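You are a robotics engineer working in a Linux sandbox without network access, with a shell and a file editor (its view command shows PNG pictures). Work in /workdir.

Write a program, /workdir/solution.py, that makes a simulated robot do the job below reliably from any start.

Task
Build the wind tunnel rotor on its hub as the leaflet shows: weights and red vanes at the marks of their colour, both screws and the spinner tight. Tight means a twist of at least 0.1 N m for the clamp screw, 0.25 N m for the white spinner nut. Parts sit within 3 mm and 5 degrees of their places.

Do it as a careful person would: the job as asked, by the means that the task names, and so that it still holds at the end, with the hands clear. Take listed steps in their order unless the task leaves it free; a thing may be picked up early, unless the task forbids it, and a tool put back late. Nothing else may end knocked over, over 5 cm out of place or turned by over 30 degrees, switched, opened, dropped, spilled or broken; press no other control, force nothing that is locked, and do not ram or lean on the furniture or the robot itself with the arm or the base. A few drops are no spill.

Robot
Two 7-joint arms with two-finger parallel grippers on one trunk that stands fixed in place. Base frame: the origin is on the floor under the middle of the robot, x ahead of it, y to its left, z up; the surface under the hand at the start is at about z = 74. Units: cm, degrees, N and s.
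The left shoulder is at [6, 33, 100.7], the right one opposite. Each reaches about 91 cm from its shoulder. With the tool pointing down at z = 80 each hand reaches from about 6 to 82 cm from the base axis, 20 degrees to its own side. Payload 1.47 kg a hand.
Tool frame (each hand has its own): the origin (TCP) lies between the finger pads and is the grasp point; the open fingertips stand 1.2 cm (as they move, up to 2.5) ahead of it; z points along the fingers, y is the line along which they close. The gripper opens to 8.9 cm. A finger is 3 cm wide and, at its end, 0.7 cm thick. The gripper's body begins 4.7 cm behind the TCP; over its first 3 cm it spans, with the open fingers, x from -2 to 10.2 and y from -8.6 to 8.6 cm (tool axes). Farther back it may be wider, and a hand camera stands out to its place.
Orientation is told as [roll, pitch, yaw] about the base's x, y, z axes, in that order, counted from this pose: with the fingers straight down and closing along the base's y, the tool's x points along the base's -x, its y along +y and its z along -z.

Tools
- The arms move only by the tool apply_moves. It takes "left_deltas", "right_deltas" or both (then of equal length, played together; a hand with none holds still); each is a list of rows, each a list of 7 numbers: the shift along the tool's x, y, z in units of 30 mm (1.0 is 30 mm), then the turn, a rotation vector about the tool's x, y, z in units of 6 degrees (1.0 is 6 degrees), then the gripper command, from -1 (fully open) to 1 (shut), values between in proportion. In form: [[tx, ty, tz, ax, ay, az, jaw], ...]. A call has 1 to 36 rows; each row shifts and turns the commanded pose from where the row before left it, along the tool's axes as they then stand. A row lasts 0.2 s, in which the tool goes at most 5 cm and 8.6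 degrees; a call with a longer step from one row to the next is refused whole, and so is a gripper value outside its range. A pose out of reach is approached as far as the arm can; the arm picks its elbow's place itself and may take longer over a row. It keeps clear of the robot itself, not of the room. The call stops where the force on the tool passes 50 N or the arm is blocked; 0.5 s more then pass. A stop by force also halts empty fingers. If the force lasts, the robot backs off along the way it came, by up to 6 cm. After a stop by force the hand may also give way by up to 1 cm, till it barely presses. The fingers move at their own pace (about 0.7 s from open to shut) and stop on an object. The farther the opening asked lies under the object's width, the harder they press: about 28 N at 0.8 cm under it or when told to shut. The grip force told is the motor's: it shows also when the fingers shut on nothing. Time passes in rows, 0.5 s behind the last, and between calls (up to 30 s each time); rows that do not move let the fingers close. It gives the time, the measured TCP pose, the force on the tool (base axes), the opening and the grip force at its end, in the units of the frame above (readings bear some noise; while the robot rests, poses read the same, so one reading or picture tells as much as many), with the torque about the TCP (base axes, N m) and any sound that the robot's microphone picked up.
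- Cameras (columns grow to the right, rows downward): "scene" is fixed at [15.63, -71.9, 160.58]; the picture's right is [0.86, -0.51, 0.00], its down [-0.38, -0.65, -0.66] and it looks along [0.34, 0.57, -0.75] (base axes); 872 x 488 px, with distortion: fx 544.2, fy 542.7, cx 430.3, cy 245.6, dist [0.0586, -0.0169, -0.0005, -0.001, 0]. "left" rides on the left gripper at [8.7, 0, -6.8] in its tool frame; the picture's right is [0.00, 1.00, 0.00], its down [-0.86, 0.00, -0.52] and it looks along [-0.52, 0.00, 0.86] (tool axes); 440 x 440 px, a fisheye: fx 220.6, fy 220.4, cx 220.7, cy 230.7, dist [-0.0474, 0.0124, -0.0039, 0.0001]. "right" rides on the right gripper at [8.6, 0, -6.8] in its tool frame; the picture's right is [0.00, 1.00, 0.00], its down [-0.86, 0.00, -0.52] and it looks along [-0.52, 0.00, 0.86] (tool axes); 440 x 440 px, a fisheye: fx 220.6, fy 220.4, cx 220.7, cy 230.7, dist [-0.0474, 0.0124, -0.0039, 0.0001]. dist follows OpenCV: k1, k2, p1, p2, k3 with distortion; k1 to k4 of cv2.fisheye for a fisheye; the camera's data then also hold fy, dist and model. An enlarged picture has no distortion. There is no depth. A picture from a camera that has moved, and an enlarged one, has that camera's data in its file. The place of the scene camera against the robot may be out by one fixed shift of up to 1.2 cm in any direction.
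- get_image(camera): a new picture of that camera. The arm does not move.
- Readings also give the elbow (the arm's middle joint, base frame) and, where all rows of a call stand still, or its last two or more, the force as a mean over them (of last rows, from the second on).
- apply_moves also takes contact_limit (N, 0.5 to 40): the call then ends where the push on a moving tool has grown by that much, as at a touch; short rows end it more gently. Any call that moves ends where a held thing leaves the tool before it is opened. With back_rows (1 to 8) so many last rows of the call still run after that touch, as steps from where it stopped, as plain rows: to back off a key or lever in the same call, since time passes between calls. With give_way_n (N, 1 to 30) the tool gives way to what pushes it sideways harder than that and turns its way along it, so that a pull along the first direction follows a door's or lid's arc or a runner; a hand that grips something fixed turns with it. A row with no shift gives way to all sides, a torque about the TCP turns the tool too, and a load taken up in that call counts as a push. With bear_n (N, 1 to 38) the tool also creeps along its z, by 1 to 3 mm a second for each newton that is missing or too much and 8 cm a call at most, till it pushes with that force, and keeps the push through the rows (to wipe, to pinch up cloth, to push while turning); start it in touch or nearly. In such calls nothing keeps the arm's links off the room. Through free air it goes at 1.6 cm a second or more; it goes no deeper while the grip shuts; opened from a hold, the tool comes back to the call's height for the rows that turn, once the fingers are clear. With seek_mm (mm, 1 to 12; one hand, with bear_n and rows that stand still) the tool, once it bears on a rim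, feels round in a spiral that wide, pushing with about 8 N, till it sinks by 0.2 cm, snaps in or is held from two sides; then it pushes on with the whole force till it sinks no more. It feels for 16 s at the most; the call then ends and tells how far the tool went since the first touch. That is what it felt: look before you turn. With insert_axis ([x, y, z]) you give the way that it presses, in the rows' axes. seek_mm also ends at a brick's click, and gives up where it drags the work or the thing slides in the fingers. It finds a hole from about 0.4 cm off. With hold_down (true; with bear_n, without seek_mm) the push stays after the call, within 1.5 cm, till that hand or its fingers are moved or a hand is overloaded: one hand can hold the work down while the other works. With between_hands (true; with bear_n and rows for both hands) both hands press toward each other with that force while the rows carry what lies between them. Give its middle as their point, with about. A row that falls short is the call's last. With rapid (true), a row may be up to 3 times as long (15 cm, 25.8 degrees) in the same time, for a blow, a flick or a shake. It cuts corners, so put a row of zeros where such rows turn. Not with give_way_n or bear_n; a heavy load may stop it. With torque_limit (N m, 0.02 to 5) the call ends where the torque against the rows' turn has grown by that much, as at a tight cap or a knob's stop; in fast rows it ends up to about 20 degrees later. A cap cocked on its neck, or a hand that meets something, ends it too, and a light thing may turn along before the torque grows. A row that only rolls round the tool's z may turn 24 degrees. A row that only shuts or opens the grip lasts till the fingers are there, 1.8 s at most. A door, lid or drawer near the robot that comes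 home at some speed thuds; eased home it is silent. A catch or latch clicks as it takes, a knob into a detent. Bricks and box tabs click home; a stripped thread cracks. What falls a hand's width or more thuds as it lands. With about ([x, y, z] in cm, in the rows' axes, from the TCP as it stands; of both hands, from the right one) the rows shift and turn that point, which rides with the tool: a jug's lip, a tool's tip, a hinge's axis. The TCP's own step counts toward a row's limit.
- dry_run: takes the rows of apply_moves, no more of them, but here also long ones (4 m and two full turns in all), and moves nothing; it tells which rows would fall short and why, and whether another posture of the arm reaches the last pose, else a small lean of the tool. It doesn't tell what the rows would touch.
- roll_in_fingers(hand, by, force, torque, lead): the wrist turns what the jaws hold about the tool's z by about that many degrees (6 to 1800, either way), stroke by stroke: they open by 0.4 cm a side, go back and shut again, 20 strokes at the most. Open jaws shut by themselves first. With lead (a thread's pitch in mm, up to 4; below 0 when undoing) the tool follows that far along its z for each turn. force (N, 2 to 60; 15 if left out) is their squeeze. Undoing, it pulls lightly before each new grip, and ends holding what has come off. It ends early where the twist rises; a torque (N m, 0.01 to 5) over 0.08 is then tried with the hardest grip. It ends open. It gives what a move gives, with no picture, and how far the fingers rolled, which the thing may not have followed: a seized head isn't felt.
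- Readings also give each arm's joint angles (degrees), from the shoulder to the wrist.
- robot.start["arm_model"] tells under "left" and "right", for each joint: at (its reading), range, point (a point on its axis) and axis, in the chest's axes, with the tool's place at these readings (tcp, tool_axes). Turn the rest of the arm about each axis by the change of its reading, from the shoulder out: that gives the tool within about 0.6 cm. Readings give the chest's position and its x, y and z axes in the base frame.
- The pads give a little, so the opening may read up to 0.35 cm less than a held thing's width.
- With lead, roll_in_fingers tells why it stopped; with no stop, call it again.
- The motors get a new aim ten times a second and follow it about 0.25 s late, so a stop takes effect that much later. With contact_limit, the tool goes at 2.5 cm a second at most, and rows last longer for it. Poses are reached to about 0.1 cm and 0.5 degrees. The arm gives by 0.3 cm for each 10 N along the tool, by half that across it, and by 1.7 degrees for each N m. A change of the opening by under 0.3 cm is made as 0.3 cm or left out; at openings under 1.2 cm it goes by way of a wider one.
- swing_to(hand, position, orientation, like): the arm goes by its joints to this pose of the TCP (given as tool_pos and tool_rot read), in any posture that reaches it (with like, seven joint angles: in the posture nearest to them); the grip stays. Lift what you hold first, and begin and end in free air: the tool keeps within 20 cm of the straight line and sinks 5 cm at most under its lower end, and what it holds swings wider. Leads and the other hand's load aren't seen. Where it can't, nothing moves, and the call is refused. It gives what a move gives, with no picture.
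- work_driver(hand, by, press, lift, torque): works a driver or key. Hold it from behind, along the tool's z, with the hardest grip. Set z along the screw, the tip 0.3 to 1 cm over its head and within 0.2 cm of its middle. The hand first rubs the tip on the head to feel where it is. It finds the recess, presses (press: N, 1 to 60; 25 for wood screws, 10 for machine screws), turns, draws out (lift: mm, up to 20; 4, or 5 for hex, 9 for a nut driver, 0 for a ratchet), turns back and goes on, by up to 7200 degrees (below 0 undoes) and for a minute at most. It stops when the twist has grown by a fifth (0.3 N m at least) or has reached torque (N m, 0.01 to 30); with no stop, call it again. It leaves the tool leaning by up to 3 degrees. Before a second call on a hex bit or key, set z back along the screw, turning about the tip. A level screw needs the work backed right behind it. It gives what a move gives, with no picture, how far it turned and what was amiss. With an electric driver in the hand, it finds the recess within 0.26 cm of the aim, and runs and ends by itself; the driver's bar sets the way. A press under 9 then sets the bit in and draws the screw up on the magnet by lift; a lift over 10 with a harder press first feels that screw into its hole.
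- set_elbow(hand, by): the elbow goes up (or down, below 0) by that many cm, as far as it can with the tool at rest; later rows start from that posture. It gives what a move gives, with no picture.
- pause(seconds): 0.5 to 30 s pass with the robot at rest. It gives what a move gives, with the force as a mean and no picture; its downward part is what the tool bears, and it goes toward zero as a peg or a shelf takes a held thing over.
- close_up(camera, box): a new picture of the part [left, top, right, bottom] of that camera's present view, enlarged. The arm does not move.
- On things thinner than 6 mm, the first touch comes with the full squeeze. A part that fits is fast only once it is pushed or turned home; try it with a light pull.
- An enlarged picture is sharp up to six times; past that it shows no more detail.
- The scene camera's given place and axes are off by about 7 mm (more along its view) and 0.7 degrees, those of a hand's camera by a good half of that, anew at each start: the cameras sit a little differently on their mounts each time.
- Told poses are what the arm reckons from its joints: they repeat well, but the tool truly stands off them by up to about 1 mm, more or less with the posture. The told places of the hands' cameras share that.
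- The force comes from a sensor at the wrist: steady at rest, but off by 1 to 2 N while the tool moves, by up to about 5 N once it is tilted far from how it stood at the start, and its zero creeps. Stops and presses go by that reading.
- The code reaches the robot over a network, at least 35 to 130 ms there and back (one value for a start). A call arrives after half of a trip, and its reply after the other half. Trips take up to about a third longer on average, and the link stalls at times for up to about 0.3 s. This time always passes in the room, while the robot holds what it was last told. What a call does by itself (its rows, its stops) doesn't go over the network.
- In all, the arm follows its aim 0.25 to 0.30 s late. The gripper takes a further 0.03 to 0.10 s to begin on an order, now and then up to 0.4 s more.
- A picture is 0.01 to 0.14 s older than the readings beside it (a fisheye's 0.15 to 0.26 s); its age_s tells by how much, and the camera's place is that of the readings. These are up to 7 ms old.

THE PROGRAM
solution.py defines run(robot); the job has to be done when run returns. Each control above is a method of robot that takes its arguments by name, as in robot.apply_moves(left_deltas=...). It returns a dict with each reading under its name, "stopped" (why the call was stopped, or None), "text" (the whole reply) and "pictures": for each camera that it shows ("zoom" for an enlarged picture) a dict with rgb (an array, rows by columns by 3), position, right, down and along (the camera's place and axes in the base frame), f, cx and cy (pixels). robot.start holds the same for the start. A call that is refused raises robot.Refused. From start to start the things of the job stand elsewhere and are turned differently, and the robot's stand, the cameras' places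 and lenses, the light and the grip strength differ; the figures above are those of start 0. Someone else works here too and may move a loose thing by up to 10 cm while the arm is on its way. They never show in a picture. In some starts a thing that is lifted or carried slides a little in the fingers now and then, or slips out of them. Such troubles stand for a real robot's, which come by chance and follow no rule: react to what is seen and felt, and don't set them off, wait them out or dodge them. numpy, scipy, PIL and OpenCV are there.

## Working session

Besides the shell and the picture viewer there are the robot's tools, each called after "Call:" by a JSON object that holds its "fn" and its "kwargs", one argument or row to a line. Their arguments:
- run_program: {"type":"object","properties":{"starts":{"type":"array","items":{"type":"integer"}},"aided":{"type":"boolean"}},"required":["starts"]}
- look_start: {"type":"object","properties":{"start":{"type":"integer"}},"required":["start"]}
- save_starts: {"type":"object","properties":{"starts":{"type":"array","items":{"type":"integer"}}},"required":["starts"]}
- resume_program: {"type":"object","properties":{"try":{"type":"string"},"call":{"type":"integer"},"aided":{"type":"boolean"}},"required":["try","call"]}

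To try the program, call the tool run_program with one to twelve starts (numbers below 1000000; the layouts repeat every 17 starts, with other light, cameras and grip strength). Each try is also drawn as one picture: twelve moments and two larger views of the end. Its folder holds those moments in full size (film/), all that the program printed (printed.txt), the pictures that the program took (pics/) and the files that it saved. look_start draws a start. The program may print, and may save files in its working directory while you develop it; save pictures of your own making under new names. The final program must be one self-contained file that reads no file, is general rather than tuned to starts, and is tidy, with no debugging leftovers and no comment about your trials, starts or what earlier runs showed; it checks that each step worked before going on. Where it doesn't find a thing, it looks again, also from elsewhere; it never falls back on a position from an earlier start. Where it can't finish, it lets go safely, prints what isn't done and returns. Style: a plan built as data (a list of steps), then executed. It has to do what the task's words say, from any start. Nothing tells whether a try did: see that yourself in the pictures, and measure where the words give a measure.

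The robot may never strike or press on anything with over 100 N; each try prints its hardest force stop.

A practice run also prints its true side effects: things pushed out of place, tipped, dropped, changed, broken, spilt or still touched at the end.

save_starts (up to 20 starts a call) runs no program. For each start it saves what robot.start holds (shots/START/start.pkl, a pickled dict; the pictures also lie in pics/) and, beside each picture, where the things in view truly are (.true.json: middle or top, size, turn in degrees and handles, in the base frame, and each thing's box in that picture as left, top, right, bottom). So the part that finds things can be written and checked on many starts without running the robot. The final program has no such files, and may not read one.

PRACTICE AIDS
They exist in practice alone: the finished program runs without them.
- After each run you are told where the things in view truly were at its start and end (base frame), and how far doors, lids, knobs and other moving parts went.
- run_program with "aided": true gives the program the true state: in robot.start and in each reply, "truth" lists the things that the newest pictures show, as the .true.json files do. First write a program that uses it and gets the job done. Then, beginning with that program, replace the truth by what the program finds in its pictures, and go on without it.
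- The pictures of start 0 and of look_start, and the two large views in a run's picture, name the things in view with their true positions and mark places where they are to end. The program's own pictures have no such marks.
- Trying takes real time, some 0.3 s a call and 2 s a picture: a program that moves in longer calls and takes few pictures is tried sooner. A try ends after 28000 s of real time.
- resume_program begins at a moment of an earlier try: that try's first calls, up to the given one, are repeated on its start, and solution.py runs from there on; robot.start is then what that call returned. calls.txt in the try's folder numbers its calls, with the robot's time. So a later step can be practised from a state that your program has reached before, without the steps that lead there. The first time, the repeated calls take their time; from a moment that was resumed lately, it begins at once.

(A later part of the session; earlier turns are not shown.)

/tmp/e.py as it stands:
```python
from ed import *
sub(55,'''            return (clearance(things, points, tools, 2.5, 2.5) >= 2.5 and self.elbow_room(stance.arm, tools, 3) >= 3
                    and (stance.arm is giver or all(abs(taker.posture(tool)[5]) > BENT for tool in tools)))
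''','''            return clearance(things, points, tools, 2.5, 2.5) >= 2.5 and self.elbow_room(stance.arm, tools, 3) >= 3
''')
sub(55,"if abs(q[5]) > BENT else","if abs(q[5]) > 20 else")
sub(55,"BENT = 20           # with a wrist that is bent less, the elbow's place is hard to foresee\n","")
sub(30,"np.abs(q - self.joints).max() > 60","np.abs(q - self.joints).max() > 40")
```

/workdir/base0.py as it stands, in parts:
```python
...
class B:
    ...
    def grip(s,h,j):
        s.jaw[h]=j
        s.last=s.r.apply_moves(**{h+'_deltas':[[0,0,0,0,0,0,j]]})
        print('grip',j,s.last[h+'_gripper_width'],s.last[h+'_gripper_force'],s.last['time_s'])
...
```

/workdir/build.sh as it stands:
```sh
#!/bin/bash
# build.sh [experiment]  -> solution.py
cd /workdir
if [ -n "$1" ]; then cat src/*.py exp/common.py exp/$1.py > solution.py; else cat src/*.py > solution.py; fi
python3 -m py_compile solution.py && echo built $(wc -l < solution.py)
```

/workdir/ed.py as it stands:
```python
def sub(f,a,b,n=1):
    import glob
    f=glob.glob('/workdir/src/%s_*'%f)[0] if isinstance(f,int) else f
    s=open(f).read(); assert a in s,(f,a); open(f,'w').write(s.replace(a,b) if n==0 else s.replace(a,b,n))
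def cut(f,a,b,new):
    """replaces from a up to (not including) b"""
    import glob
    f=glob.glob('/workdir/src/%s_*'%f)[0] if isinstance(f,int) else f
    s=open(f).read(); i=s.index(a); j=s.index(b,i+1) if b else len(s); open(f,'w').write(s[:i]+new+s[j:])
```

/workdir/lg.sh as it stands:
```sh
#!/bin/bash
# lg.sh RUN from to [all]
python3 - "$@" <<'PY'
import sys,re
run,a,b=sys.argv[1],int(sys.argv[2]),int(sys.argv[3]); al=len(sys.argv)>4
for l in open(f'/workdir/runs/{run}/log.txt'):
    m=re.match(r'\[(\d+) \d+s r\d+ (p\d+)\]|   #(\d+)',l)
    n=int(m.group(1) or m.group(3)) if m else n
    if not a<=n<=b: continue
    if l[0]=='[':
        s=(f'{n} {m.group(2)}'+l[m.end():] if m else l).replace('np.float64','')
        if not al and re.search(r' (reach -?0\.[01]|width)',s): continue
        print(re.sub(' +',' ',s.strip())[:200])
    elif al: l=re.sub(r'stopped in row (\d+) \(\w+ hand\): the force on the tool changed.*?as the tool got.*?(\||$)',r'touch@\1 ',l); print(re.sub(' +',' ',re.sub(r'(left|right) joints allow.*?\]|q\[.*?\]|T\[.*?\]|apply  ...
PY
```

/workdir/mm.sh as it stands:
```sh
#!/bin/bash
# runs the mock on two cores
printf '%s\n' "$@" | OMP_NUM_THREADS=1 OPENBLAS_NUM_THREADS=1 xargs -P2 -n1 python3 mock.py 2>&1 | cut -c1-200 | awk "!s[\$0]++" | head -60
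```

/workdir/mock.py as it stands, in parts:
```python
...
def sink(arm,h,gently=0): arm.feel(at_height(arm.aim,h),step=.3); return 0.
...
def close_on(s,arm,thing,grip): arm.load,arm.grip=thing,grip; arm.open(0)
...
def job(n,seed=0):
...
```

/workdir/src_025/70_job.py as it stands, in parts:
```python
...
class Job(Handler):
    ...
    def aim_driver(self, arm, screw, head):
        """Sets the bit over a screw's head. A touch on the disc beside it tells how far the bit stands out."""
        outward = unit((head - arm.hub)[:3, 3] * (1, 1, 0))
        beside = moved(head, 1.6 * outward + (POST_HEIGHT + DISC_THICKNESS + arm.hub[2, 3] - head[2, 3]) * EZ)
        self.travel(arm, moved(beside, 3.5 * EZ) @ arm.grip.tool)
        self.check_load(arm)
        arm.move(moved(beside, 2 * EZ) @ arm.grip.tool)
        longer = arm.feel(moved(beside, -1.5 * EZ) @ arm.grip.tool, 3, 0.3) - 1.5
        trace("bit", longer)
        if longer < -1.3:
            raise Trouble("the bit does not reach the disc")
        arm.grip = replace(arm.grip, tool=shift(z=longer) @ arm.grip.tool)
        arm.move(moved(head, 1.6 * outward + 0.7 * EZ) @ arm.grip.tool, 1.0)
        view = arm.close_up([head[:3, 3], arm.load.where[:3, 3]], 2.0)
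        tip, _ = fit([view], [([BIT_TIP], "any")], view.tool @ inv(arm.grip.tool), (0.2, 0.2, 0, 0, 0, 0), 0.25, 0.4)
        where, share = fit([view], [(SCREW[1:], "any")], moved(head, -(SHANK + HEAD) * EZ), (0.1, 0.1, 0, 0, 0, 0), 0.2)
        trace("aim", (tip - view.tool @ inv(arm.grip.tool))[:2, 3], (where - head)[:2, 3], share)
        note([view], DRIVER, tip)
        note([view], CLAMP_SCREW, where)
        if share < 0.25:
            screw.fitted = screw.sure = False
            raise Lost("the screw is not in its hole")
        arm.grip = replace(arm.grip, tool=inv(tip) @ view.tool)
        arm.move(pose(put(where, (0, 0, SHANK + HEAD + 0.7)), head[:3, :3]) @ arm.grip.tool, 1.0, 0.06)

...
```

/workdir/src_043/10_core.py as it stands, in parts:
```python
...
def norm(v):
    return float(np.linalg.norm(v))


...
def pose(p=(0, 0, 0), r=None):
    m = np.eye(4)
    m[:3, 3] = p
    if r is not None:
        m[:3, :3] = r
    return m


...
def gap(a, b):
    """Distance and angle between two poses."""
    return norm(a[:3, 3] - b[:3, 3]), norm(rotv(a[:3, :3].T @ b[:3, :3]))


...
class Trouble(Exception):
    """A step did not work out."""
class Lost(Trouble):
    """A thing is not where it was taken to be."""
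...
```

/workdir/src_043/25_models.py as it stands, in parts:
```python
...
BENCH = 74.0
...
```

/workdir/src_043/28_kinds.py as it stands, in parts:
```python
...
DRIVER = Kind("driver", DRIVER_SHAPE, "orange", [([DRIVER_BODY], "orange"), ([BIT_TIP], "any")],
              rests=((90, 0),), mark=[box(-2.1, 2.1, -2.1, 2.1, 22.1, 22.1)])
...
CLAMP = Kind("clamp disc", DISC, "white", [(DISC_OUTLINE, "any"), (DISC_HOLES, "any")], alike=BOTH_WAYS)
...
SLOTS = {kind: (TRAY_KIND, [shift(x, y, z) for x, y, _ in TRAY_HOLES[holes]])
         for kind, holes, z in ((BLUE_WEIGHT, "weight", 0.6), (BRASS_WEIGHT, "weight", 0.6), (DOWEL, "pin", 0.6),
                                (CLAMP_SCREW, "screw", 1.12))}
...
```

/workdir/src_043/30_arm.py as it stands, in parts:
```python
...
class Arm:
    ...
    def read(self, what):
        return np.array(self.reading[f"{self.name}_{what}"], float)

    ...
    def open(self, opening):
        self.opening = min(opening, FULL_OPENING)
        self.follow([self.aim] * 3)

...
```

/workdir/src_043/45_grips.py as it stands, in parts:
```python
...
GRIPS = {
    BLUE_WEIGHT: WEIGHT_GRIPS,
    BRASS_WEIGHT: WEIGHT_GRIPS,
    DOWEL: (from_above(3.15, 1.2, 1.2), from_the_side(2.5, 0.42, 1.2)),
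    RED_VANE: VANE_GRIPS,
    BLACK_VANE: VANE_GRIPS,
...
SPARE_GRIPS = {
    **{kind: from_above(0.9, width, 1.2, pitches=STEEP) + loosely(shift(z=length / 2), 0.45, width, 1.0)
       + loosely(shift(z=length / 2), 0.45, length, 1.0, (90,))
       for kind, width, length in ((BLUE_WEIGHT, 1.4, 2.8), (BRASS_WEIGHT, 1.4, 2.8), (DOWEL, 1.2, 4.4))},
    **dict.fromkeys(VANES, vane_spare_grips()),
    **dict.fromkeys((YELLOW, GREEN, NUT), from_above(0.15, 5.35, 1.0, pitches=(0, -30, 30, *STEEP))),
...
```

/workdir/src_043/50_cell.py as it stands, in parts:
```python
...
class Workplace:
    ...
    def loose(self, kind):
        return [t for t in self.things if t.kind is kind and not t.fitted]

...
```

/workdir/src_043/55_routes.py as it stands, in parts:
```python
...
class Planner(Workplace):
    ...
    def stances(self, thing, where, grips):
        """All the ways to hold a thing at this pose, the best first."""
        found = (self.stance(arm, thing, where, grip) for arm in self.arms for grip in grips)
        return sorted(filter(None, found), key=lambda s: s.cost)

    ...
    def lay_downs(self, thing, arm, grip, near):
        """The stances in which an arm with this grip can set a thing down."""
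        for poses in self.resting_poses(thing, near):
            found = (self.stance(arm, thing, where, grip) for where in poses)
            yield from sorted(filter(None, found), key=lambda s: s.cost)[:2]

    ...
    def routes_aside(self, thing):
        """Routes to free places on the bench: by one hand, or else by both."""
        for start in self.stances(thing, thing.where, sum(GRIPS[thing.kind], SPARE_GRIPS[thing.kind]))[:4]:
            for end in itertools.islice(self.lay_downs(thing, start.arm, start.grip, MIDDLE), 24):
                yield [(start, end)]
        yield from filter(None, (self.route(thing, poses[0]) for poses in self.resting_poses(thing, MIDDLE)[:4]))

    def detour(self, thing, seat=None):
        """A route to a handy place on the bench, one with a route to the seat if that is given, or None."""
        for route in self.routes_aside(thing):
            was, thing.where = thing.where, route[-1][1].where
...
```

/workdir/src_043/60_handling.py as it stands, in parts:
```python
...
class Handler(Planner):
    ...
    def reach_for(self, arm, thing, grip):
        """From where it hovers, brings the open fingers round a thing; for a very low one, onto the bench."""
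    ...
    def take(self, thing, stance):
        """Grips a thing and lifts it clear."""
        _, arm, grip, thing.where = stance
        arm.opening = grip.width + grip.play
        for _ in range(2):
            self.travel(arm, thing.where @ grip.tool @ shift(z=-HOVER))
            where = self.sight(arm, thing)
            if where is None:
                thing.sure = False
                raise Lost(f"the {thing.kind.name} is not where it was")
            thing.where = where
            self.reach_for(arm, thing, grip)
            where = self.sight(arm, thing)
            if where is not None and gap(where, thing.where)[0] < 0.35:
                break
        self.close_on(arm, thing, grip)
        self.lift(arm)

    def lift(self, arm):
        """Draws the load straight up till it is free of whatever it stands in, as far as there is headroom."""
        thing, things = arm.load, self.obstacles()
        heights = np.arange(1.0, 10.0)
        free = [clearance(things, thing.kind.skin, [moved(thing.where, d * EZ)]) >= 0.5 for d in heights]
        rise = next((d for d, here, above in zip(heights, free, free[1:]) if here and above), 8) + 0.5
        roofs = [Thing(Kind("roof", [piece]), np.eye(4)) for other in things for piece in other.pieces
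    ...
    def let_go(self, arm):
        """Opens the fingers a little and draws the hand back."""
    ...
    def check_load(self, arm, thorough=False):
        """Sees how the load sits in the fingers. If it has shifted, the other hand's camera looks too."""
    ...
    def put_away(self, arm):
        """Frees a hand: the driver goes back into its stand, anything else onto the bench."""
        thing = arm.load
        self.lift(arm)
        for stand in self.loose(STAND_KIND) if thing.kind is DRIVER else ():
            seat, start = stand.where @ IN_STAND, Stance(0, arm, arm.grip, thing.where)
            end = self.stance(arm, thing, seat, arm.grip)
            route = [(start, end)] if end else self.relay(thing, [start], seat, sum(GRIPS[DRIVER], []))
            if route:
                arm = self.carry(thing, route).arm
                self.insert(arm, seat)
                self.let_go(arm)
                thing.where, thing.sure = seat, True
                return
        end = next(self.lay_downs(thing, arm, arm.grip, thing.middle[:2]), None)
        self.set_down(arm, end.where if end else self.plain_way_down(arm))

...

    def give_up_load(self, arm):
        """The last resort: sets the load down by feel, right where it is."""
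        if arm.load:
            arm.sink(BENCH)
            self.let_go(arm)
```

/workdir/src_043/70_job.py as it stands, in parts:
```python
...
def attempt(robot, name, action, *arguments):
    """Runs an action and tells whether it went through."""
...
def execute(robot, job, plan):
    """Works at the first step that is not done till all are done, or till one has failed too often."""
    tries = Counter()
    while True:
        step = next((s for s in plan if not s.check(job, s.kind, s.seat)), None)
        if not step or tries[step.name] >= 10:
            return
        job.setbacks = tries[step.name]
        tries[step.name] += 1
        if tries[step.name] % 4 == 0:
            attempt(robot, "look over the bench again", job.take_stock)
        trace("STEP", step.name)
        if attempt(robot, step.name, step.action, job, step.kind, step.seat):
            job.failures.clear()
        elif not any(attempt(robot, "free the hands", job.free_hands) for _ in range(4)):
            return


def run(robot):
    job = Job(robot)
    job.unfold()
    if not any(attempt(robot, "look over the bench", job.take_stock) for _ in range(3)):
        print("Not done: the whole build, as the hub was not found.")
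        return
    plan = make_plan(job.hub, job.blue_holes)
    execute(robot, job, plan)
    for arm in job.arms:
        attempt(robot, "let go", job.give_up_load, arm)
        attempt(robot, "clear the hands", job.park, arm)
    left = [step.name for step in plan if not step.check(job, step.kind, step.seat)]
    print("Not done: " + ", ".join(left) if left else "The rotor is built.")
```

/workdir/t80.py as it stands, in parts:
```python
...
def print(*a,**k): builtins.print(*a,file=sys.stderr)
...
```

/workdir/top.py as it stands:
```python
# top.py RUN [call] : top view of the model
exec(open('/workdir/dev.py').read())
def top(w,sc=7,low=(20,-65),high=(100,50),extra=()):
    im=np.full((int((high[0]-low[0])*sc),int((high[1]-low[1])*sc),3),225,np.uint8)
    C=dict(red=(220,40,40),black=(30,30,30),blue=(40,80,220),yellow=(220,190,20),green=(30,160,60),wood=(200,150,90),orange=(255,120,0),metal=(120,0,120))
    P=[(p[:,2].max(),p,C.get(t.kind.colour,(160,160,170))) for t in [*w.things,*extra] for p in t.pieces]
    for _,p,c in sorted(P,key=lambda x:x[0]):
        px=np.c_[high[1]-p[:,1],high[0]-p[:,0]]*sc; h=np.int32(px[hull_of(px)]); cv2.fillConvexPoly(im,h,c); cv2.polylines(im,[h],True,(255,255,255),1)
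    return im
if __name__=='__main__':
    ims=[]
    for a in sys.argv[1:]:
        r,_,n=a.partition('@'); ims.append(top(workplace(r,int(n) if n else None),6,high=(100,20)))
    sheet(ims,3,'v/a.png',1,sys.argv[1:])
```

View /workdir/v/a.png

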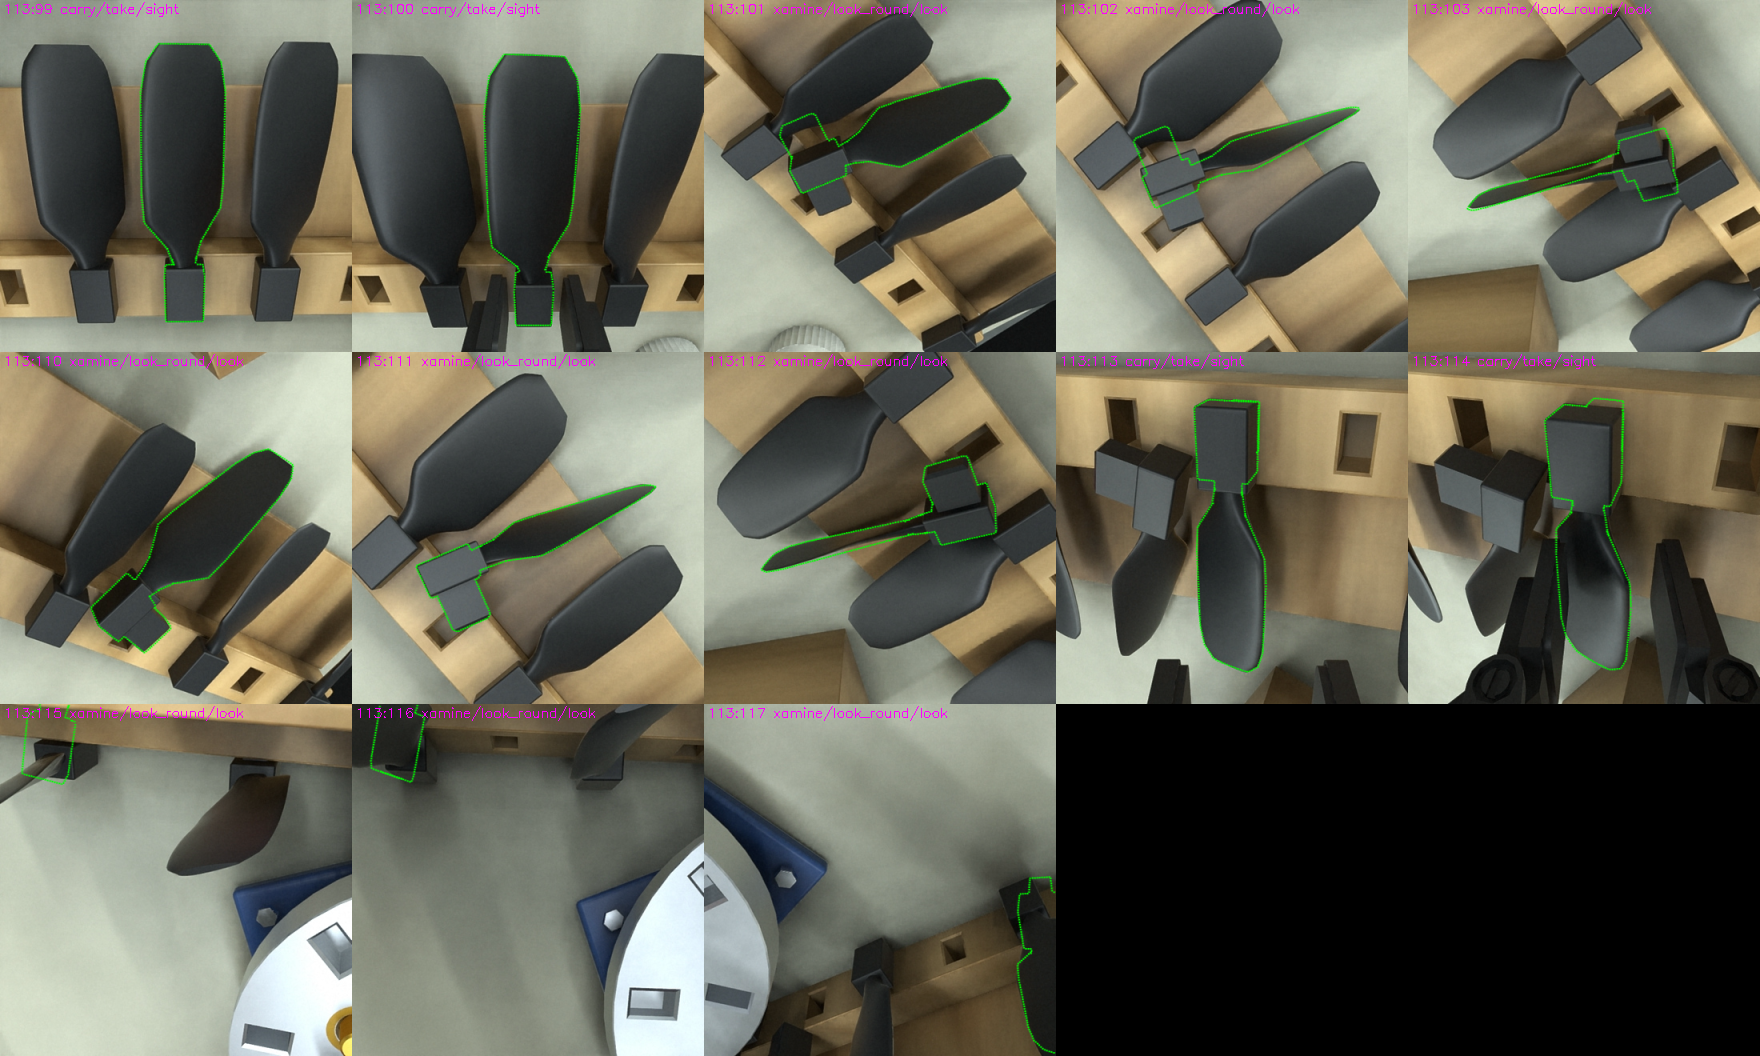

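```bash
cd /workdir && python3 - <<'E'
import re,glob,collections,numpy as np
D=collections.defaultdict(list)
g=lambda s,k:np.array([float(x) for x in re.search(k+r'\[(.*?)\]',s).group(1).split(',')])
for d in sorted(sum((glob.glob(f'/workdir/runs/{r}_*') for r in '025 026 032 036 037 038 041 042 043'.split()),[])):
    try: L=open(d+'/log.txt').read().split('\n')
    except: continue
    kind=None
    for i,l in enumerate(L):
        m=re.search(r'\] route ([a-z ]+) \[',l)
        if m: kind=m.group(1)
        if '] width' in l and i+1<len(L) and "contact_limit': 25" in L[i+1]:
            calls=[x for x in L[max(0,i-12):i] if x.startswith('   #') and 'F[' in x]
            j=max(k for k,x in enumerate(calls) if "contact_limit': 4" in x)
            if j<1: continue
            hov=calls[j]
            D[kind].append((round(-(g(L[i+1],'F')-g(hov,'F'))[2],1),round(np.linalg.norm((g(L[i+1],'F')-g(hov,'F'))[:2]),1),round(np.linalg.norm(g(L[i+1],'T')-g(hov,'T')),2),d[14:]+l.split()[0]))
for k,v in D.items():
    a=np.array([x[:3] for x in v]); print(k,len(v),'w',np.percentile(a[:,0],[1,50,95,99]).round(1),'side',np.percentile(a[:,1],[50,99]).round(1),'T',np.percentile(a[:,2],[50,99]).round(2),[(float(x[0]),float(x[2]),x[3]) for x in sorted(v)[-3:]])
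E
```

```text
blue weight 193 w [-0.3  0.3  0.6  0.8] side [0.2 0.7] T [0.04 0.11] [(0.8, 0.07, '037_start78[158'), (0.8, 0.13, '026_start32[158'), (1.0, 0.02, '032_start45[157')]
brass weight 199 w [-0.1  0.5  0.8  1.1] side [0.2 0.6] T [0.04 0.09] [(1.1, 0.02, '043_start124[211'), (1.1, 0.03, '037_start71[231'), (1.1, 0.09, '032_start44[238')]
dowel pin 208 w [0.  0.5 0.9 1. ] side [0.2 0.7] T [0.04 0.1 ] [(1.0, 0.09, '038_start85[273'), (1.1, 0.07, '025_start25[220'), (1.5, 0.03, '043_start125[245')]
red vane 196 w [-0.   0.5  0.8  1. ] side [0.2 0.7] T [0.03 0.11] [(1.0, 0.02, '037_start70[324'), (1.0, 0.05, '025_start23[364'), (1.0, 0.09, '041_start103[329')]
clamp disc 158 w [2.3 3.  3.3 3.4] side [0.2 0.7] T [0.04 0.1 ] [(3.4, 0.07, '025_start29[373'), (3.5, 0.02, '041_start92[402'), (3.5, 0.04, '041_start102[452')]
black vane 612 w [-0.1  0.5  0.9  1.1] side [0.2 0.6] T [0.04 0.1 ] [(1.5, 0.05, '025_start17[454'), (1.9, 0.1, '042_start109[570'), (2.8, 0.26, '043_start113[499')]
screw 248 w [-0.3  0.4  1.2  1.5] side [0.3 0.9] T [0.04 0.12] [(1.5, 0.13, '032_start53[585'), (2.3, 0.03, '042_start108[858'), (2.6, 0.07, '036_start56[383')]
driver 92 w [2.8 3.3 3.7 3.7] side [0.2 0.8] T [0.04 0.11] [(3.7, 0.06, '042_start108[948'), (3.7, 0.08, '026_start43[562'), (3.9, 0.1, '041_start94[605')]
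yellow ring 103 w [0.  0.8 1.2 1.3] side [0.2 0.7] T [0.03 0.12] [(1.3, 0.04, '041_start103[808'), (1.3, 0.13, '043_start127[406'), (1.5, 0.03, '037_start68[701')]
green ring 115 w [-0.2  0.5  0.8  1. ] side [0.2 0.7] T [0.04 0.11] [(0.9, 0.09, '042_start118[1466'), (1.0, 0.04, '037_start74[666'), (1.5, 0.05, '025_start24[396')]
spinner 96 w [0.4 0.8 1.2 1.5] side [0.2 0.6] T [0.04 0.1 ] [(1.4, 0.04, '042_start120[1591'), (1.5, 0.02, '038_start85[703'), (1.6, 0.04, '041_start103[858')]
```

```bash
cd /workdir && python3 - <<'E'
import re,glob,collections,numpy as np
D=collections.defaultdict(list)
g=lambda s,k:np.array([float(x) for x in re.search(k+r'\[(.*?)\]',s).group(1).split(',')])
for d in sorted(sum((glob.glob(f'/workdir/runs/{r}_*') for r in '025 026 032 036 037 038 041 042 043'.split()),[])):
    try: L=open(d+'/log.txt').read().split('\n')
    except: continue
    kind=None
    for i,l in enumerate(L):
        m=re.search(r'\] route ([a-z ]+) \[',l)
        if m: kind=m.group(1)
        if '] width' in l and i+1<len(L) and "contact_limit': 25" in L[i+1]:
            calls=[x for x in L[max(0,i-14):i] if x.startswith('   #') and 'F[' in x]
            j=max(k for k,x in enumerate(calls) if "contact_limit': 4" in x)
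            if j<1: continue
            hov=calls[j-1]
            D[kind].append((round(-(g(L[i+1],'F')-g(hov,'F'))[2],1),d[14:]+l.split()[0]))
for k,v in D.items():
    a=np.array([x[0] for x in v]); print(k,len(v),'w',np.percentile(a,[1,50,95,99]).round(1),[(float(x[0]),x[1]) for x in sorted(v)[-3:]])
E
sed -n 1,150p src/50_cell.py
```

```text
blue weight 193 w [-0.3  0.2  0.6  0.7] [(0.7, '041_start96[179'), (0.7, '043_start117[161'), (0.9, '043_start125[183')]
brass weight 199 w [-0.   0.5  0.8  0.9] [(0.9, '041_start98[206'), (0.9, '041_start98[228'), (0.9, '043_start113[225')]
dowel pin 208 w [0.  0.5 0.8 1.1] [(1.1, '041_start102[243'), (1.1, '041_start99[248'), (1.2, '025_start23[275')]
red vane 196 w [-0.   0.5  0.8  0.9] [(0.9, '043_start124[389'), (1.0, '026_start39[385'), (1.0, '037_start68[314')]
clamp disc 158 w [2.1 2.9 3.3 3.4] [(3.4, '041_start92[605'), (3.5, '025_start22[705'), (3.5, '026_start39[584')]
black vane 612 w [-0.1  0.5  0.9  1.1] [(1.4, '026_start36[440'), (1.8, '042_start109[570'), (2.4, '043_start113[499')]
screw 248 w [-0.4  0.2  0.6  0.8] [(0.9, '038_start82[597'), (1.1, '037_start69[597'), (1.2, '036_start56[474')]
driver 92 w [2.8 3.3 3.7 3.9] [(3.9, '038_start82[644'), (3.9, '041_start99[685'), (4.3, '026_start33[788')]
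yellow ring 103 w [0.3 0.8 1.1 1.2] [(1.2, '032_start53[711'), (1.2, '041_start103[808'), (1.3, '032_start45[663')]
green ring 115 w [-0.1  0.4  0.8  1.1] [(1.0, '042_start110[784'), (1.1, '043_start114[646'), (1.3, '025_start24[396')]
spinner 96 w [0.3 0.8 1.1 1.3] [(1.3, '025_start25[725'), (1.3, '043_start124[787'), (1.5, '038_start87[756')]


# ----------------------------------------------------------- the workplace

AREA = ((15, -105), (105, 85))      # the corners of all that the arms can see
LOWEST_WAY = BENCH + 9              # the tool crosses the bench no lower than this
BEYOND_DOUBT = 0.55                 # the quality of a find that ends a search

Way = namedtuple("Way", "spare path")


class Workplace:
    """The two arms, what they know of the bench, and their ways across it."""

    def __init__(self, robot):
        self.arms = [Arm(robot, "left"), Arm(robot, "right")]
        self.things = []
        self.survey = None
        self.hub, self.blue_holes = None, []
        self.rounds = 0         # how often the bench has been looked over
        self.setbacks = 0       # how often the present step has failed

    def other(self, arm):
        return self.arms[arm is self.arms[0]]

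    def loose(self, kind):
        return [t for t in self.things if t.kind is kind and not t.fitted]

    def obstacles(self, *but):
        """All that stands on the bench or is fitted, but for the things named."""
        return [t for t in self.things if t not in but and all(t is not arm.load for arm in self.arms)]

    def elbow_room(self, arm, goals, most=1.0):
        """How far the arm's forearm keeps from all things at these poses; below 0 if one is out of reach."""
        postures = []
        for goal in goals:
            postures.append(arm.posture(goal))
            if postures[-1] is None:
                return -1.0
        return clearance(self.obstacles(), FOREARM.skin, map(arm.chain.forearm, postures), most)

    # Travel.

    def forearm_spare(self, arm, path):
        """By how much the forearm keeps clear on this path; below 0 if it comes too near or falls short."""
        things, postures = self.obstacles() + self.other(arm).bulk, list(arm.chain.track(arm.joints, [arm.aim, *path]))
        poses = [arm.chain.forearm(q) for q in postures]
        short = max(gap(arm.chain.forward(q)[0], where)[0] for q, where in zip(postures[1:], path))
        room = clearance(things, FOREARM.skin, poses) - clearance(things, FOREARM.skin, poses[:1], 0.8)
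        return min(room, -short / (1 + short)) + 0.3

    def ways(self, arm, goal):
        """Ways to a pose, the lowest first, each with the room that the hand has to spare on it."""
        points, things = arm.skin, self.obstacles() + self.other(arm).bulk
        at_ends = 0.8 * clearance(things, points, [arm.aim, goal], 2.5) - 0.05
        far, angle = gap(arm.aim, goal)
        step = 1.6 if arm.load else 3.0

        def spare(path, need=min(at_ends, 0.1)):
            return clearance(things, points, path, need, need - 2) - need

        def drawn_back(where):
            """Back along the fingers, or else away from the hub, till there is nothing overhead."""
            backs = [where @ shift(z=-back) for back in (0, 3, 6, 9, 12)]
            if arm.load:
                away = heading(put(where @ inv(arm.grip.tool), arm.load.kind.middle) - self.hub[:3, 3])
                backs += [moved(where, ray(away + aside, back)) for back in (2, 4, 7, 10) for aside in (0, -45, 45)]
            return next((b for b in backs if spare(through([where, b, moved(b, 11 * EZ)], 1.0)) >= 0), where)

        def raised(where, height):
            where = at_height(where, max(height, where[2, 3]))
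            for _ in range(8 if where[2, 3] == height else 0):
                if norm(put(where, (0, 0, -25)) - arm.chain.shoulder) < 60 or arm.chain.solve(where) is not None:
                    break
                where = moved(where, ray(arm.bearing(where[:3, 3]), -2))
            return where

        def has_room(where):
            way = min(norm((where - end)[:2, 3]) + gap(where, end)[1] / 6 for end in (out, back))
            return spare([where], min(2.0, at_ends + 0.2 * way)) >= 0

        def lowered(across):
            """The same crossing, high only where it has to be."""
            levels = [next((z for z in np.arange(LOWEST_WAY, where[2, 3]) if has_room(at_height(where, z))),
                           where[2, 3]) for where in across]
            levels = ndimage.maximum_filter([out[2, 3], *levels[1:-1], back[2, 3]], 3)
            levels = np.minimum(np.maximum.accumulate(levels), np.maximum.accumulate(levels[::-1])[::-1])
            rows = np.arange(len(levels))
            return [at_height(where, max(levels - 1.4 * abs(rows - row))) for row, where in enumerate(across)]

        direct = arm.glide(arm.aim, goal, step)
        yield Way(spare([arm.aim, *direct], at_ends if far < 9 and angle < 20 else 2.0), direct)
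        out, back = drawn_back(arm.aim), drawn_back(goal)
        for height in (LOWEST_WAY, 86, 89, 92, 96, 100, 105, 110, 116, 122):
            across = [raised(out, height), *arm.glide(raised(out, height), raised(back, height), step)]
            room = spare(across, 2.0)
            low = lowered(across) if arm.load and room >= 0 else []
            for middle in ([low] if low and all(map(has_room, low)) else []) + [across]:
                rise, sink = through([arm.aim, out, middle[0]], step), through([middle[-1], back, goal], step)
                yield Way(min(room, spare(rise + sink)), rise + middle + middle[-1:] + sink)
        if gap(arm.trail[-1], arm.aim)[0] < 1 and gap(arm.trail[0], goal)[0] < 2:
            retraced = line(arm.aim, arm.trail[-1]) + arm.trail[::-1] + line(arm.trail[0], goal)
            yield Way(spare(retraced), retraced)

    def best_way(self, arm, goal):
        """The first way to a pose that is clear, or else the one that comes nearest to it."""
        best = Way(-np.inf, [])
        for spare, path in self.ways(arm, goal):
            if spare > best.spare:
                best = max(best, Way(min(spare, self.forearm_spare(arm, path)), path), key=lambda way: way.spare)
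            if best.spare >= 0:
                break
        return best

    def cross(self, arm, way, within):
        trace("no clear way", way.spare) if way.spare < 0 else None
        if way.spare < -1:
            raise Trouble(f"there is no clear way for the {arm.name} arm")
        arm.trail = [arm.aim, *way.path]
        arm.go(way.path, within)

    def travel(self, arm, goal, within=0.3):
        """Goes to a pose, with the other arm out of the way unless it holds something."""
        if not arm.load and clearance(self.obstacles(), arm.skin, [goal]) < 0.5:
            arm.open(arm.opening)       # in a tight spot the fingers must not be on their way still
        if clearance(self.obstacles(), arm.skin, [goal]) < -0.3:
            raise Trouble(f"there is no room where the {arm.name} hand has to go")
        if not self.other(arm).load:
            self.park(self.other(arm))
        way = self.best_way(arm, goal)
        if way.spare < -0.3 or not arm.load and arm.has_strayed():
            self.park(arm)
            way = self.best_way(arm, goal)
        self.cross(arm, way, within)

    def park(self, arm):
        if gap(arm.aim, arm.home)[0] > 2:
            self.cross(arm, self.best_way(arm, arm.home), 1.0)
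            if not arm.load or arm.has_strayed():
                arm.swing(arm.home)

    def unfold(self):
        """Takes both arms up and apart."""
        for arm in self.arms:
            arm.follow(line(arm.aim, moved(arm.aim, max(arm.home[2, 3] - arm.aim[2, 3], 0) * EZ)))
            arm.follow(line(arm.aim, pose(arm.home[:3, 3], arm.aim[:3, :3])))
            arm.swing(arm.home)

    # Looking.
```

```bash
cd /workdir && grep -n "Lost" src/*.py | cut -c1-140; grep -n "def execute" -B2 -A25 exp/*.py | head -60; cat mk.sh; ls exp
```

```text
src/10_core.py:117:class Lost(Trouble):
src/40_find.py:12:            raise Lost("no camera gets a view of the place")
src/40_find.py:29:            raise Lost("the bench is not to be seen")
src/50_cell.py:212:            raise Lost("the hub is not to be seen")
src/60_handling.py:60:                raise Lost(f"the {thing.kind.name} is not where it was")
src/70_job.py:46:            raise Lost(f"no {kind.name} is to be seen")
src/70_job.py:127:            raise Lost("the screw is not to be made out in its hole")
src/70_job.py:171:            raise Lost("the spinner is not on its thread")
#!/bin/bash
# mk.sh [RESUME] [STOP] [MAXT] [exp]
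cd /workdir; e=${4:-full}
r=None; s=None; [ -n "$1" ] && r="'$1'"; [ -n "$2" ] && s="'$2'"
sed -i "1s/.*/RESUME=$r; STOP=$s; MAXT=${3:-6}/" exp/$e.py; ./build.sh $e
common.py
full.py
geo1.py
ho.py
mot1.py
phys1.py
phys2.py
phys3.py
proto.txt
sp1.py
stock.py
surv1.py
```

```bash
cd /workdir && cat exp/full.py; sed -n 108,125p src/10_core.py; sed -n '/^def restore/,$p' exp/common.py | head -70
```

```text
RESUME=None; STOP=None; MAXT=14
def run(robot):
    w=begin(robot,Job,RESUME); W.append(w)
    try:
        if w.hub is None: w.unfold(); w.take_stock()
        plan=make_plan(w.hub,w.blue_holes); execute(robot,w,plan)
        for arm in w.arms: w.park(arm)
        print('left',[s.name for s in plan if not s.check(w,s.kind,s.seat)][:2])
    except Exception as e:
        print('stop' if isinstance(e,KeyError) and e.args==('stop',) else traceback.format_exc()[-900:])
    finally:
        dump(); pickle.dump(SHOTS,open('shots.pkl','wb')); print('real',int(time.time()-T0),'cpu',int(time.process_time()))

def between(a, b, share):
    return pose(a[:3, 3] * (1 - share) + b[:3, 3] * share, a[:3, :3] @ rotm(rotv(inv(a) @ b) * share))


class Trouble(Exception):
    """A step did not work out."""


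class Lost(Trouble):
    """A thing is not where it was taken to be."""


class OutOfReach(Trouble):
    """An arm did not get to where it was sent."""


# -------------------------------------------------------------- kinematics
def restore(w,s):
    w.things=[]
    for k,p,f,q,u,t in s['things']: w.things.append(Thing(KINDS[k],p,q,u)); w.things[-1].fitted=f; w.things[-1].tight=t
    for a,d in zip(w.arms,s['arms']):
        a.__dict__.update(d); a.grip=a.grip and Grip(*a.grip); a.load=None if d['load'] is None else w.things[d['load']]
    w.rounds=s['rounds']; w.hub=s['hub']; w.blue_holes=s['blue']
    if s['survey']:
        w.survey=Survey.__new__(Survey); w.survey.low=s['survey'][0]; w.survey.bare,w.survey.bench=(cv2.imdecode(x,0) for x in s['survey'][1:])
STATES={}
def checkpoint(w):
    STATES[RB[0].n]=dict(pickle.loads(pickle.dumps(state(w))),t=RB[0].t)
def dump():
    pickle.dump(dict(STATES,start=RB[0].start),open('states.pkl','wb')); open('log.txt','w').write('\n'.join(LOG)+'\n')
def begin(robot,cls,resume=None):
    """a fresh workplace, or the one of a checkpoint if this is a resumed try"""
    r=Rec(robot)
    if robot.start.get('time_s',0)==0: return cls(r)
    S=pickle.load(open(f'/workdir/runs/{resume}/states.pkl','rb')); now=robot.start; r.start=S.pop('start')
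    n=min(S,key=lambda k:abs(S[k]['t']-now['time_s'])); w=cls(r); restore(w,S[n]); r.n=n
    for a in w.arms: a.reading=now
    return w
```

```bash
cd /workdir && PYTHONPATH=. python3 - <<'E'
from ed import *
sub(10,'''class Lost(Trouble):
    """A thing is not where it was taken to be."""


''','')
for f in (40,50,60,70): sub(f,"raise Lost(","raise Trouble(",0)
sub(55,'''        """Routes to free places on the bench: by one hand, or else by both."""
        for start in self.stances(thing, thing.where, sum(GRIPS[thing.kind], SPARE_GRIPS[thing.kind]))[:4]:
''','''        """Routes to free places on the bench: by one hand, or else by both.

        A part in its slot gets no loose grip, which would twist it and jam it there.
        """
        holder, slots = SLOTS.get(thing.kind, (None, []))
        in_slot = any(gap(thing.where, t.where @ slot)[0] < 0.6 for t in self.loose(holder) for slot in slots)
        spare = [grip for grip in SPARE_GRIPS[thing.kind] if not (grip.loose and in_slot)]
        for start in self.stances(thing, thing.where, sum(GRIPS[thing.kind], spare))[:4]:
''')
sub(60,'''            thing.where = where
            self.reach_for(arm, thing, grip)
''','''            thing.where, idle = where, arm.read("force")
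            self.reach_for(arm, thing, grip)
''')
sub(60,'''        self.close_on(arm, thing, grip)
        self.lift(arm)

''','''        self.close_on(arm, thing, grip)
        height = arm.pose[2, 3]
        self.lift(arm)
        if (idle - arm.read("force"))[2] > (5.0 if thing.kind in (CLAMP, DRIVER) else 2.0):
            arm.sink(height + 0.7)
            self.let_go(arm)
            raise Trouble(f"the {thing.kind.name} weighs too much, so something hangs on it")

''')
sub(60,'''                return
        end = next(self.lay_downs(''','''                return
        try:
            self.check_load(arm)
        except Trouble:
            if not arm.load:
                raise
        end = next(self.lay_downs(''')
sub(60,'''    def give_up_load(self, arm):
        """The last resort: sets the load down by feel, right where it is."""
        if arm.load:
            arm.sink(BENCH)
            self.let_go(arm)
''','''    def give_up_loads(self):
        """The last resort: sets what the hands hold down by feel, right where it is."""
        for arm in self.arms:
            if arm.load:
                arm.sink(BENCH)
                self.let_go(arm)
''')
sub(70,'''        elif not any(attempt(robot, "free the hands", job.free_hands) for _ in range(4)):
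            return
''','''        elif not any(attempt(robot, "free the hands", way) for way in [job.free_hands] * 3 + [job.give_up_loads] * 2):
            return
''')
sub(70,'''        attempt(robot, "let go", job.give_up_load, arm)
''','')
E
grep -n "Lost" exp/*.py mock.py dev.py | head; export OMP_NUM_THREADS=1; ./mm.sh 5 7; ./mk.sh 043_start113 "fit clamp disc 1" 14
```

```text
5 ok 50s calls 378 rows 4420 swings 13 aside 1 forearm 2.0 high [ 6. 13.]
7 ok 70s calls 441 rows 5155 swings 22 aside 3 forearm 3.1 high [ 7. 14.] 
    black vane 6: the right forearm has no room on the way to the black vane x1
built 2632
```

Call:
{"fn": "resume_program", "kwargs": {
  "try": "043_start113",
  "call": 454
}}

```text
start 113: the program ran to its end; ended at 1370 s after 144 calls; force stops 0; side effects: none; picture: runs/044_start113/film.png
truly, at the start (base frame, cm): brass balance weight middle [30.1, 22.7, 75.4], turned 53.0 degrees; brass balance weight middle [35.1, 22.8, 76.0], turned -96.0 degrees; blue balance weight middle [35.5, 26.9, 76.0], turned -96.0 degrees; blue balance weight middle [35.4, 12.1, 75.4], turned -84.0 degrees; steel dowel pin middle [48.6, 43.1, 76.2], turned -174.0 degrees; steel dowel pin middle [39.7, 26.5, 76.8], turned -96.0 degrees; black rotor vane middle [39.8, -33.0, 76.6], turned -98.0 degrees; black rotor vane middle [52.3, -34.7, 76.6], turned -98.0 degrees; red gauge vane middle [31.5, -31.9, 76.6], turned -98.0 degrees; black rotor vane middle [44.0, -33.6, 76.6], turned -98.0 degrees; black rotor vane middle [67.7, -18.9, 75.1], turned 51.0 degrees; black rotor vane middle [35.7, -32.5, 76.6], turned -98.0 degrees; red gauge vane middle [49.2, -21.7, 75.1], turned -155.0 degrees; black rotor vane middle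 [27.3, -31.3, 76.6], turned -98.0 degrees; rotor clamp disc middle [71.8, 31.5, 75.0], turned -176.0 degrees; yellow power ring middle [51.8, 13.8, 74.9], turned -39.0 degrees
truly, at the end (base frame, cm): brass balance weight middle [49.2, -8.8, 80.4], turned 23.0 degrees; brass balance weight middle [44.1, -8.2, 80.4], turned -16.0 degrees; blue balance weight middle [44.7, -3.2, 80.4], turned -102.0 degrees; blue balance weight middle [49.7, -3.7, 80.4], turned -82.0 degrees; steel dowel pin middle [43.3, -5.6, 81.2], turned -123.0 degrees; steel dowel pin middle [50.5, -6.3, 81.2], turned -146.0 degrees; black rotor vane middle [43.7, 4.7, 80.6], turned 107.0 degrees; black rotor vane middle [50.2, -16.6, 80.6], turned -73.0 degrees; red gauge vane middle [36.3, -9.1, 80.6], turned -163.0 degrees; black rotor vane middle [41.7, -15.7, 80.6], turned -118.0 degrees; black rotor vane middle [52.2, 3.8, 80.6], turned 62.0 degrees; black rotor vane middle [37.2, -0.7, 80.6], turned 151.0 degrees; red gauge vane middle [57.5, -2.7, 80.6], turned 17.0 degrees; black rotor vane middle [56.7, -11.2, 80.6], turned -28.0 degrees; rotor clamp disc middle [71.8, 31.5, 75.0], turned -176.0 degrees; yellow power ring middle [51.8, 13.8, 74.9], turned -39.0 degrees
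stop
real 626 cpu 33
```

```bash
cd /workdir && ls runs | tail -3 && ./lg.sh 044_start113 454 700 | grep -E "STEP|route|examined|TROUBLE|handover" | cut -c1-150; sed -n '1,/^def restore/p' exp/common.py | cut -c1-220
```

```text
043_start126
043_start127
044_start113
454 p0 STEP fit black vane 2
463 p3 examined black vane [ 39.73 -33.1 78.56] [-0.27 -1.37 -1.72] 94.01 0.54
472 p6 examined black vane [ 39.46 -34.46 76.84] [ 0.02 0.01 -0.12] 93.13 0.58
472 p6 route black vane [ 39.48 -34.45 76.71] [('right', 1.8, (6.5))]
493 p11 examined black vane [69.08 4.94 75.25] [ 0.11 0.1 -0.07] 75.52 0.80
493 p11 route black vane [69.19 5.04 75.19] [('left', 0.5, (4.9)), ('right', 1.8, 1.9)]
503 p15 handover [-0.11 -0.14 0.24] [2.21 1.97 1.29] 0.79
524 p16 STEP fit black vane 3
524 p16 route black vane [ 35.84 -32.47 76.55] [('right', 1.8, (4.1))]
545 p19 STEP fit black vane 4
545 p19 route black vane [ 44.14 -33.68 76.55] [('right', 1.8, (3.9))]
562 p22 STEP fit black vane 5
562 p22 route black vane [ 52.5 -34.79 76.55] [('right', 1.8, 3.6)]
579 p25 STEP fit black vane 6
579 p25 route black vane [ 27.52 -31.27 76.55] [('left', 1.8, 4.2)]


# ==== development harness ====
import pickle, time, copyreg, os, sys, traceback
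np.set_printoptions(precision=2,suppress=True,linewidth=170)
SHOTS=[]; LOG=[]; T0=time.time(); RB=[None]
KINDS={k.name:k for k in list(globals().values()) if isinstance(k,Kind)}
class Rec:
    def __init__(s,r): s.r=r; s.n=0; s.start=r.start; s.Refused=r.Refused; s.t=0; RB[0]=s; s.last=r.start
    def __getattr__(s,name):
        def f(**k):
            try: out=getattr(s.r,name)(**k)
            except s.Refused as e:
                LOG.append(f'   refused {name} {e}'); raise
            if s.n>globals().get('MAXN',1600) or time.time()-T0>globals().get('MAXR',5000): raise KeyError('stop')
            s.n+=1; s.t=out.get('time_s',s.t); s.last=out
            o={a:b for a,b in k.items() if 'deltas' not in a}
            if name!='close_up':
                h=k.get('hand') or ('left' if 'left_deltas' in k else 'right')
                LOG.append(f"   #{s.n} {name[:5]} {h[0]} {len(k.get(h+'_deltas',[]))} {o if name!='swing_to' else ''} p{out[h+'_tool_pos']} r{out[h+'_tool_rot']} F{out[h+'_force']} T{out[h+'_wrist_torque']} w{out[h+'_gri
            return out
        return f
W=[]
def trace(*a):
    if a[0]=='STEP':
        checkpoint(W[0]); dump()
        if a[1]==globals().get('STOP'): raise KeyError('stop')
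    if a[0]=='TROUBLE' and sum('TROUBLE' in l for l in LOG)>=globals().get('MAXT',99): LOG.append('[ '+str(a)); raise KeyError('stop')
    LOG.append(f'[{RB[0].n} {RB[0].t:.0f}s r{time.time()-T0:.0f} p{len(SHOTS)}] '+' '.join(('%.2f'%x if isinstance(x,float) else str(x)) for x in a))
_close_up=Arm.close_up
def _cu(arm,points,border=0.0):
    v=_close_up(arm,points,border)
    tag='/'.join(f.name for f in traceback.extract_stack()[-4:-1])
    SHOTS.append(dict(tag=tag,png=cv2.imencode('.jpg',v.rgb,[cv2.IMWRITE_JPEG_QUALITY,97,cv2.IMWRITE_JPEG_SAMPLING_FACTOR,cv2.IMWRITE_JPEG_SAMPLING_FACTOR_444])[1],told=v.told,f=v.f,centre=v.centre,model=None,dist=None,t
    v.shot=SHOTS[-1]
    return v
Arm.close_up=_cu
def note(views,kind,where):
    for v in views: v.shot['fits'].append((kind.name,where))
def state(w):
    return dict(things=[(t.kind.name,t.where,t.fitted,t.quality,t.sure,t.tight) for t in w.things],arms=[dict(aim=a.aim,opening=a.opening,mount=a.mount,fix=a.fix,balance=a.balance,hub=a.hub,grip=a.grip and (a.grip.tool,a
        rounds=w.rounds,hub=w.hub,blue=getattr(w,'blue_holes',None),survey=w.survey and (w.survey.low,cv2.imencode('.png',w.survey.bare)[1],cv2.imencode('.png',w.survey.bench)[1]))
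def restore(w,s):
```

```bash
cd /workdir && export OMP_NUM_THREADS=1 && python3 an.py 043 8 2>&1 | cut -c1-150 | grep -v "load2" | head -90
```

```text
== 043_start113 last: fit black vane 2 | seeks 4 links (2.5, 'driver', '1131') elbow (101, '1027')
  270/p65 sight dowel pin [-0.16 -0.31] 0.02 0.40
  272/p66 sight dowel pin [-0.04 -0.13] 0.02 0.39
  273/p66 TROUBLE fit dowel pin 2 the fingers closed to 0.0 cm, which is not the dowel pin's width
  283/p69 examined dowel pin [39.86 30.38 76.8 ] [0.13 0.35 0. ] 0.00 0.08
  453/p101 TROUBLE fit black vane 2 the black vane slipped out of the right hand
  463/p104 examined black vane [ 39.73 -33.1 78.56] [ 0.99 -1.88 -2.1 ] 86.96 0.40
  472/p107 examined black vane [ 40.72 -34.97 76.45] [-1.21 0.54 0.32] 92.97 0.49
  492/p113 examined black vane [ 40.58 -34.72 75.68] [-1.09 0.27 1.1 ] 93.19 0.47
== 043_start114 last: tighten the spinner | seeks 8 links (7.7, 'driver', '663') elbow (107, '210')
== 043_start115 last: fit black vane 6 | seeks 4 links (2.5, 'driver', '531') elbow (107, '520')
  338/p68 sight red vane [ 0.12 -0.06] 1.15 0.41
  541/p106 TROUBLE fit black vane 6 the fingers closed to 0.0 cm, which is not the black vane's width
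  547/p106 TROUBLE free the hands the place for the black vane is not free
  551/p106 TROUBLE free the hands the place for the black vane is not free
  554/p106 TROUBLE free the hands the place for the black vane is not free
  557/p106 TROUBLE free the hands the place for the black vane is not free
== 043_start117 last: tighten the spinner | seeks 5 links (8.0, 'driver', '1') elbow (107, '219')
  451/p92 handover [0.05 0.05 0.14] [1.3 0.36 3.25] 0.32
  545/p109 sight clamp disc [ 0.28 -0.06] 0.53 0.14
  547/p110 sight clamp disc [-0.34 0.43] 1.50 0.09
  547/p110 TROUBLE fit clamp disc 1 the clamp disc is not where it was
  623/p125 insert screw -0.05 [ 1.1 -1. -0.5] [0.04 0.13]
  626/p125 insert screw 0.03 [ 2.5 -1.2 0. ] [0.02 0.17]
  630/p125 insert screw 0.50 [ 0.8 -0.4 -0.5] [-0.14 -0.06]
  633/p125 insert screw 0.49 [ 0.6 -0.3 -0.5] [-0.1 -0.12]
== 043_start119 last: tighten the spinner | seeks 6 links (8.0, 'driver', '1') elbow (105, '426')
  609/p123 insert screw 0.06 [-0.7 0.5 0.7] [0.06 0.08]
  613/p123 insert screw -0.05 [-0.4 0.2 0.6] [-0.07 0.13]
  616/p123 insert screw 0.40 [-0.4 0.7 0.6] [-0.22 0.03]
  619/p123 insert screw 0.02 [-0.2 2.4 0.1] [-0.06 -0.02]
  623/p123 insert screw 0.39 [-0.6 0.7 1.1] [ 0.12 -0.12]
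  626/p123 insert screw 0.43 [-1. 0.5 1.2] [0.27 0.14]
  629/p123 insert screw 0.39 [-0.9 0.1 0.7] [0.01 0.3 ]
== 043_start121 last: tighten the spinner | seeks 6 links (6.2, 'driver', '490') elbow (106, '179')
== 043_start122 last: tighten the spinner | seeks 6 links (8.0, 'driver', '1') elbow (106, '678')
  191/p54 sight blue weight [-0.09 0. ] 0.45 0.46
  276/p67 examined dowel pin [80.51 49.35 74.6 ]
== 043_start123 last: tighten the spinner | seeks 1 links (8.0, 'driver', '1') elbow (112, '329')
  326/p72 sight clamp disc [ 0.53 -0.22] 1.00 0.08
  328/p73 sight clamp disc [ 0.27 -0.34] 1.24 0.10
  328/p73 TROUBLE fit red vane 1 the clamp disc is not where it was
  470/p105 sight black vane [-0.06 -0.01] 0.01 0.47
  621/p135 sight screw [0. 0.] 0.00 0.00
  626/p137 sight screw [0. 0.] 0.00 0.00
== 043_start124 last: tighten the spinner | seeks 8 links (5.1, 'driver', '490') elbow (104, '496')
  400/p79 height red vane 0.05
  584/p114 height clamp disc 0.05
  622/p122 insert screw 0.82 [ 0.1 -0.6 0.8] [0.07 0.17]
  626/p122 insert screw 0.76 [-0.1 -0.6 1.1] [-0.05 0.04]
  632/p122 insert screw 0.17 [ 0.7 -2.9 0.9] [-0.06 -0.05]
  637/p122 insert screw 0.25 [ 0. -0.2 0.6] [-0.11 -0.08]
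  641/p122 insert screw 0.78 [-0.7 -0.6 0.5] [ 0.06 -0.17]
  644/p122 insert screw 0.84 [-0.3 -0.3 1.2] [0.27 0.21]
== 043_start125 last: tighten the spinner | seeks 8 links (0.7, 'driver', '497') elbow (107, '165')
  #309 stopped in row 14 (left hand): the arm was blocked; the commanded pose is now the measured one left joints all
  496/p97 no clear way -0.19
  498/p98 TROUBLE fit black vane 6 the right forearm has no room on the way to the black vane
  619/p122 insert screw 0.07 [-1. -0.3 0.4] [-0.02 0.04]
== 043_start126 last: tighten the spinner | seeks 5 links (2.2, 'driver', '633') elbow (104, '633')
  574/p120 handover [-0.14 0.12 0. ] [-1.24 -2.2 -0.48] 0.41
  578/p120 no clear way -0.42
  610/p128 sight clamp disc [0.44 0.09] 1.67 0.06
  612/p129 sight clamp disc [0.6 0.3] 0.25 0.06
  612/p129 TROUBLE fit clamp disc 1 the clamp disc is not where it was
== 043_start127 last: tighten the spinner | seeks 6 links (4.7, 'driver', '546') elbow (106, '551')
  761/p155 sight yellow ring [ 0.25 -0.55] 1.04 0.46
  763/p156 sight yellow ring [ 0.29 -0.61] 0.90 0.19
  763/p156 TROUBLE fit yellow ring 1 the yellow ring is not where it was
```

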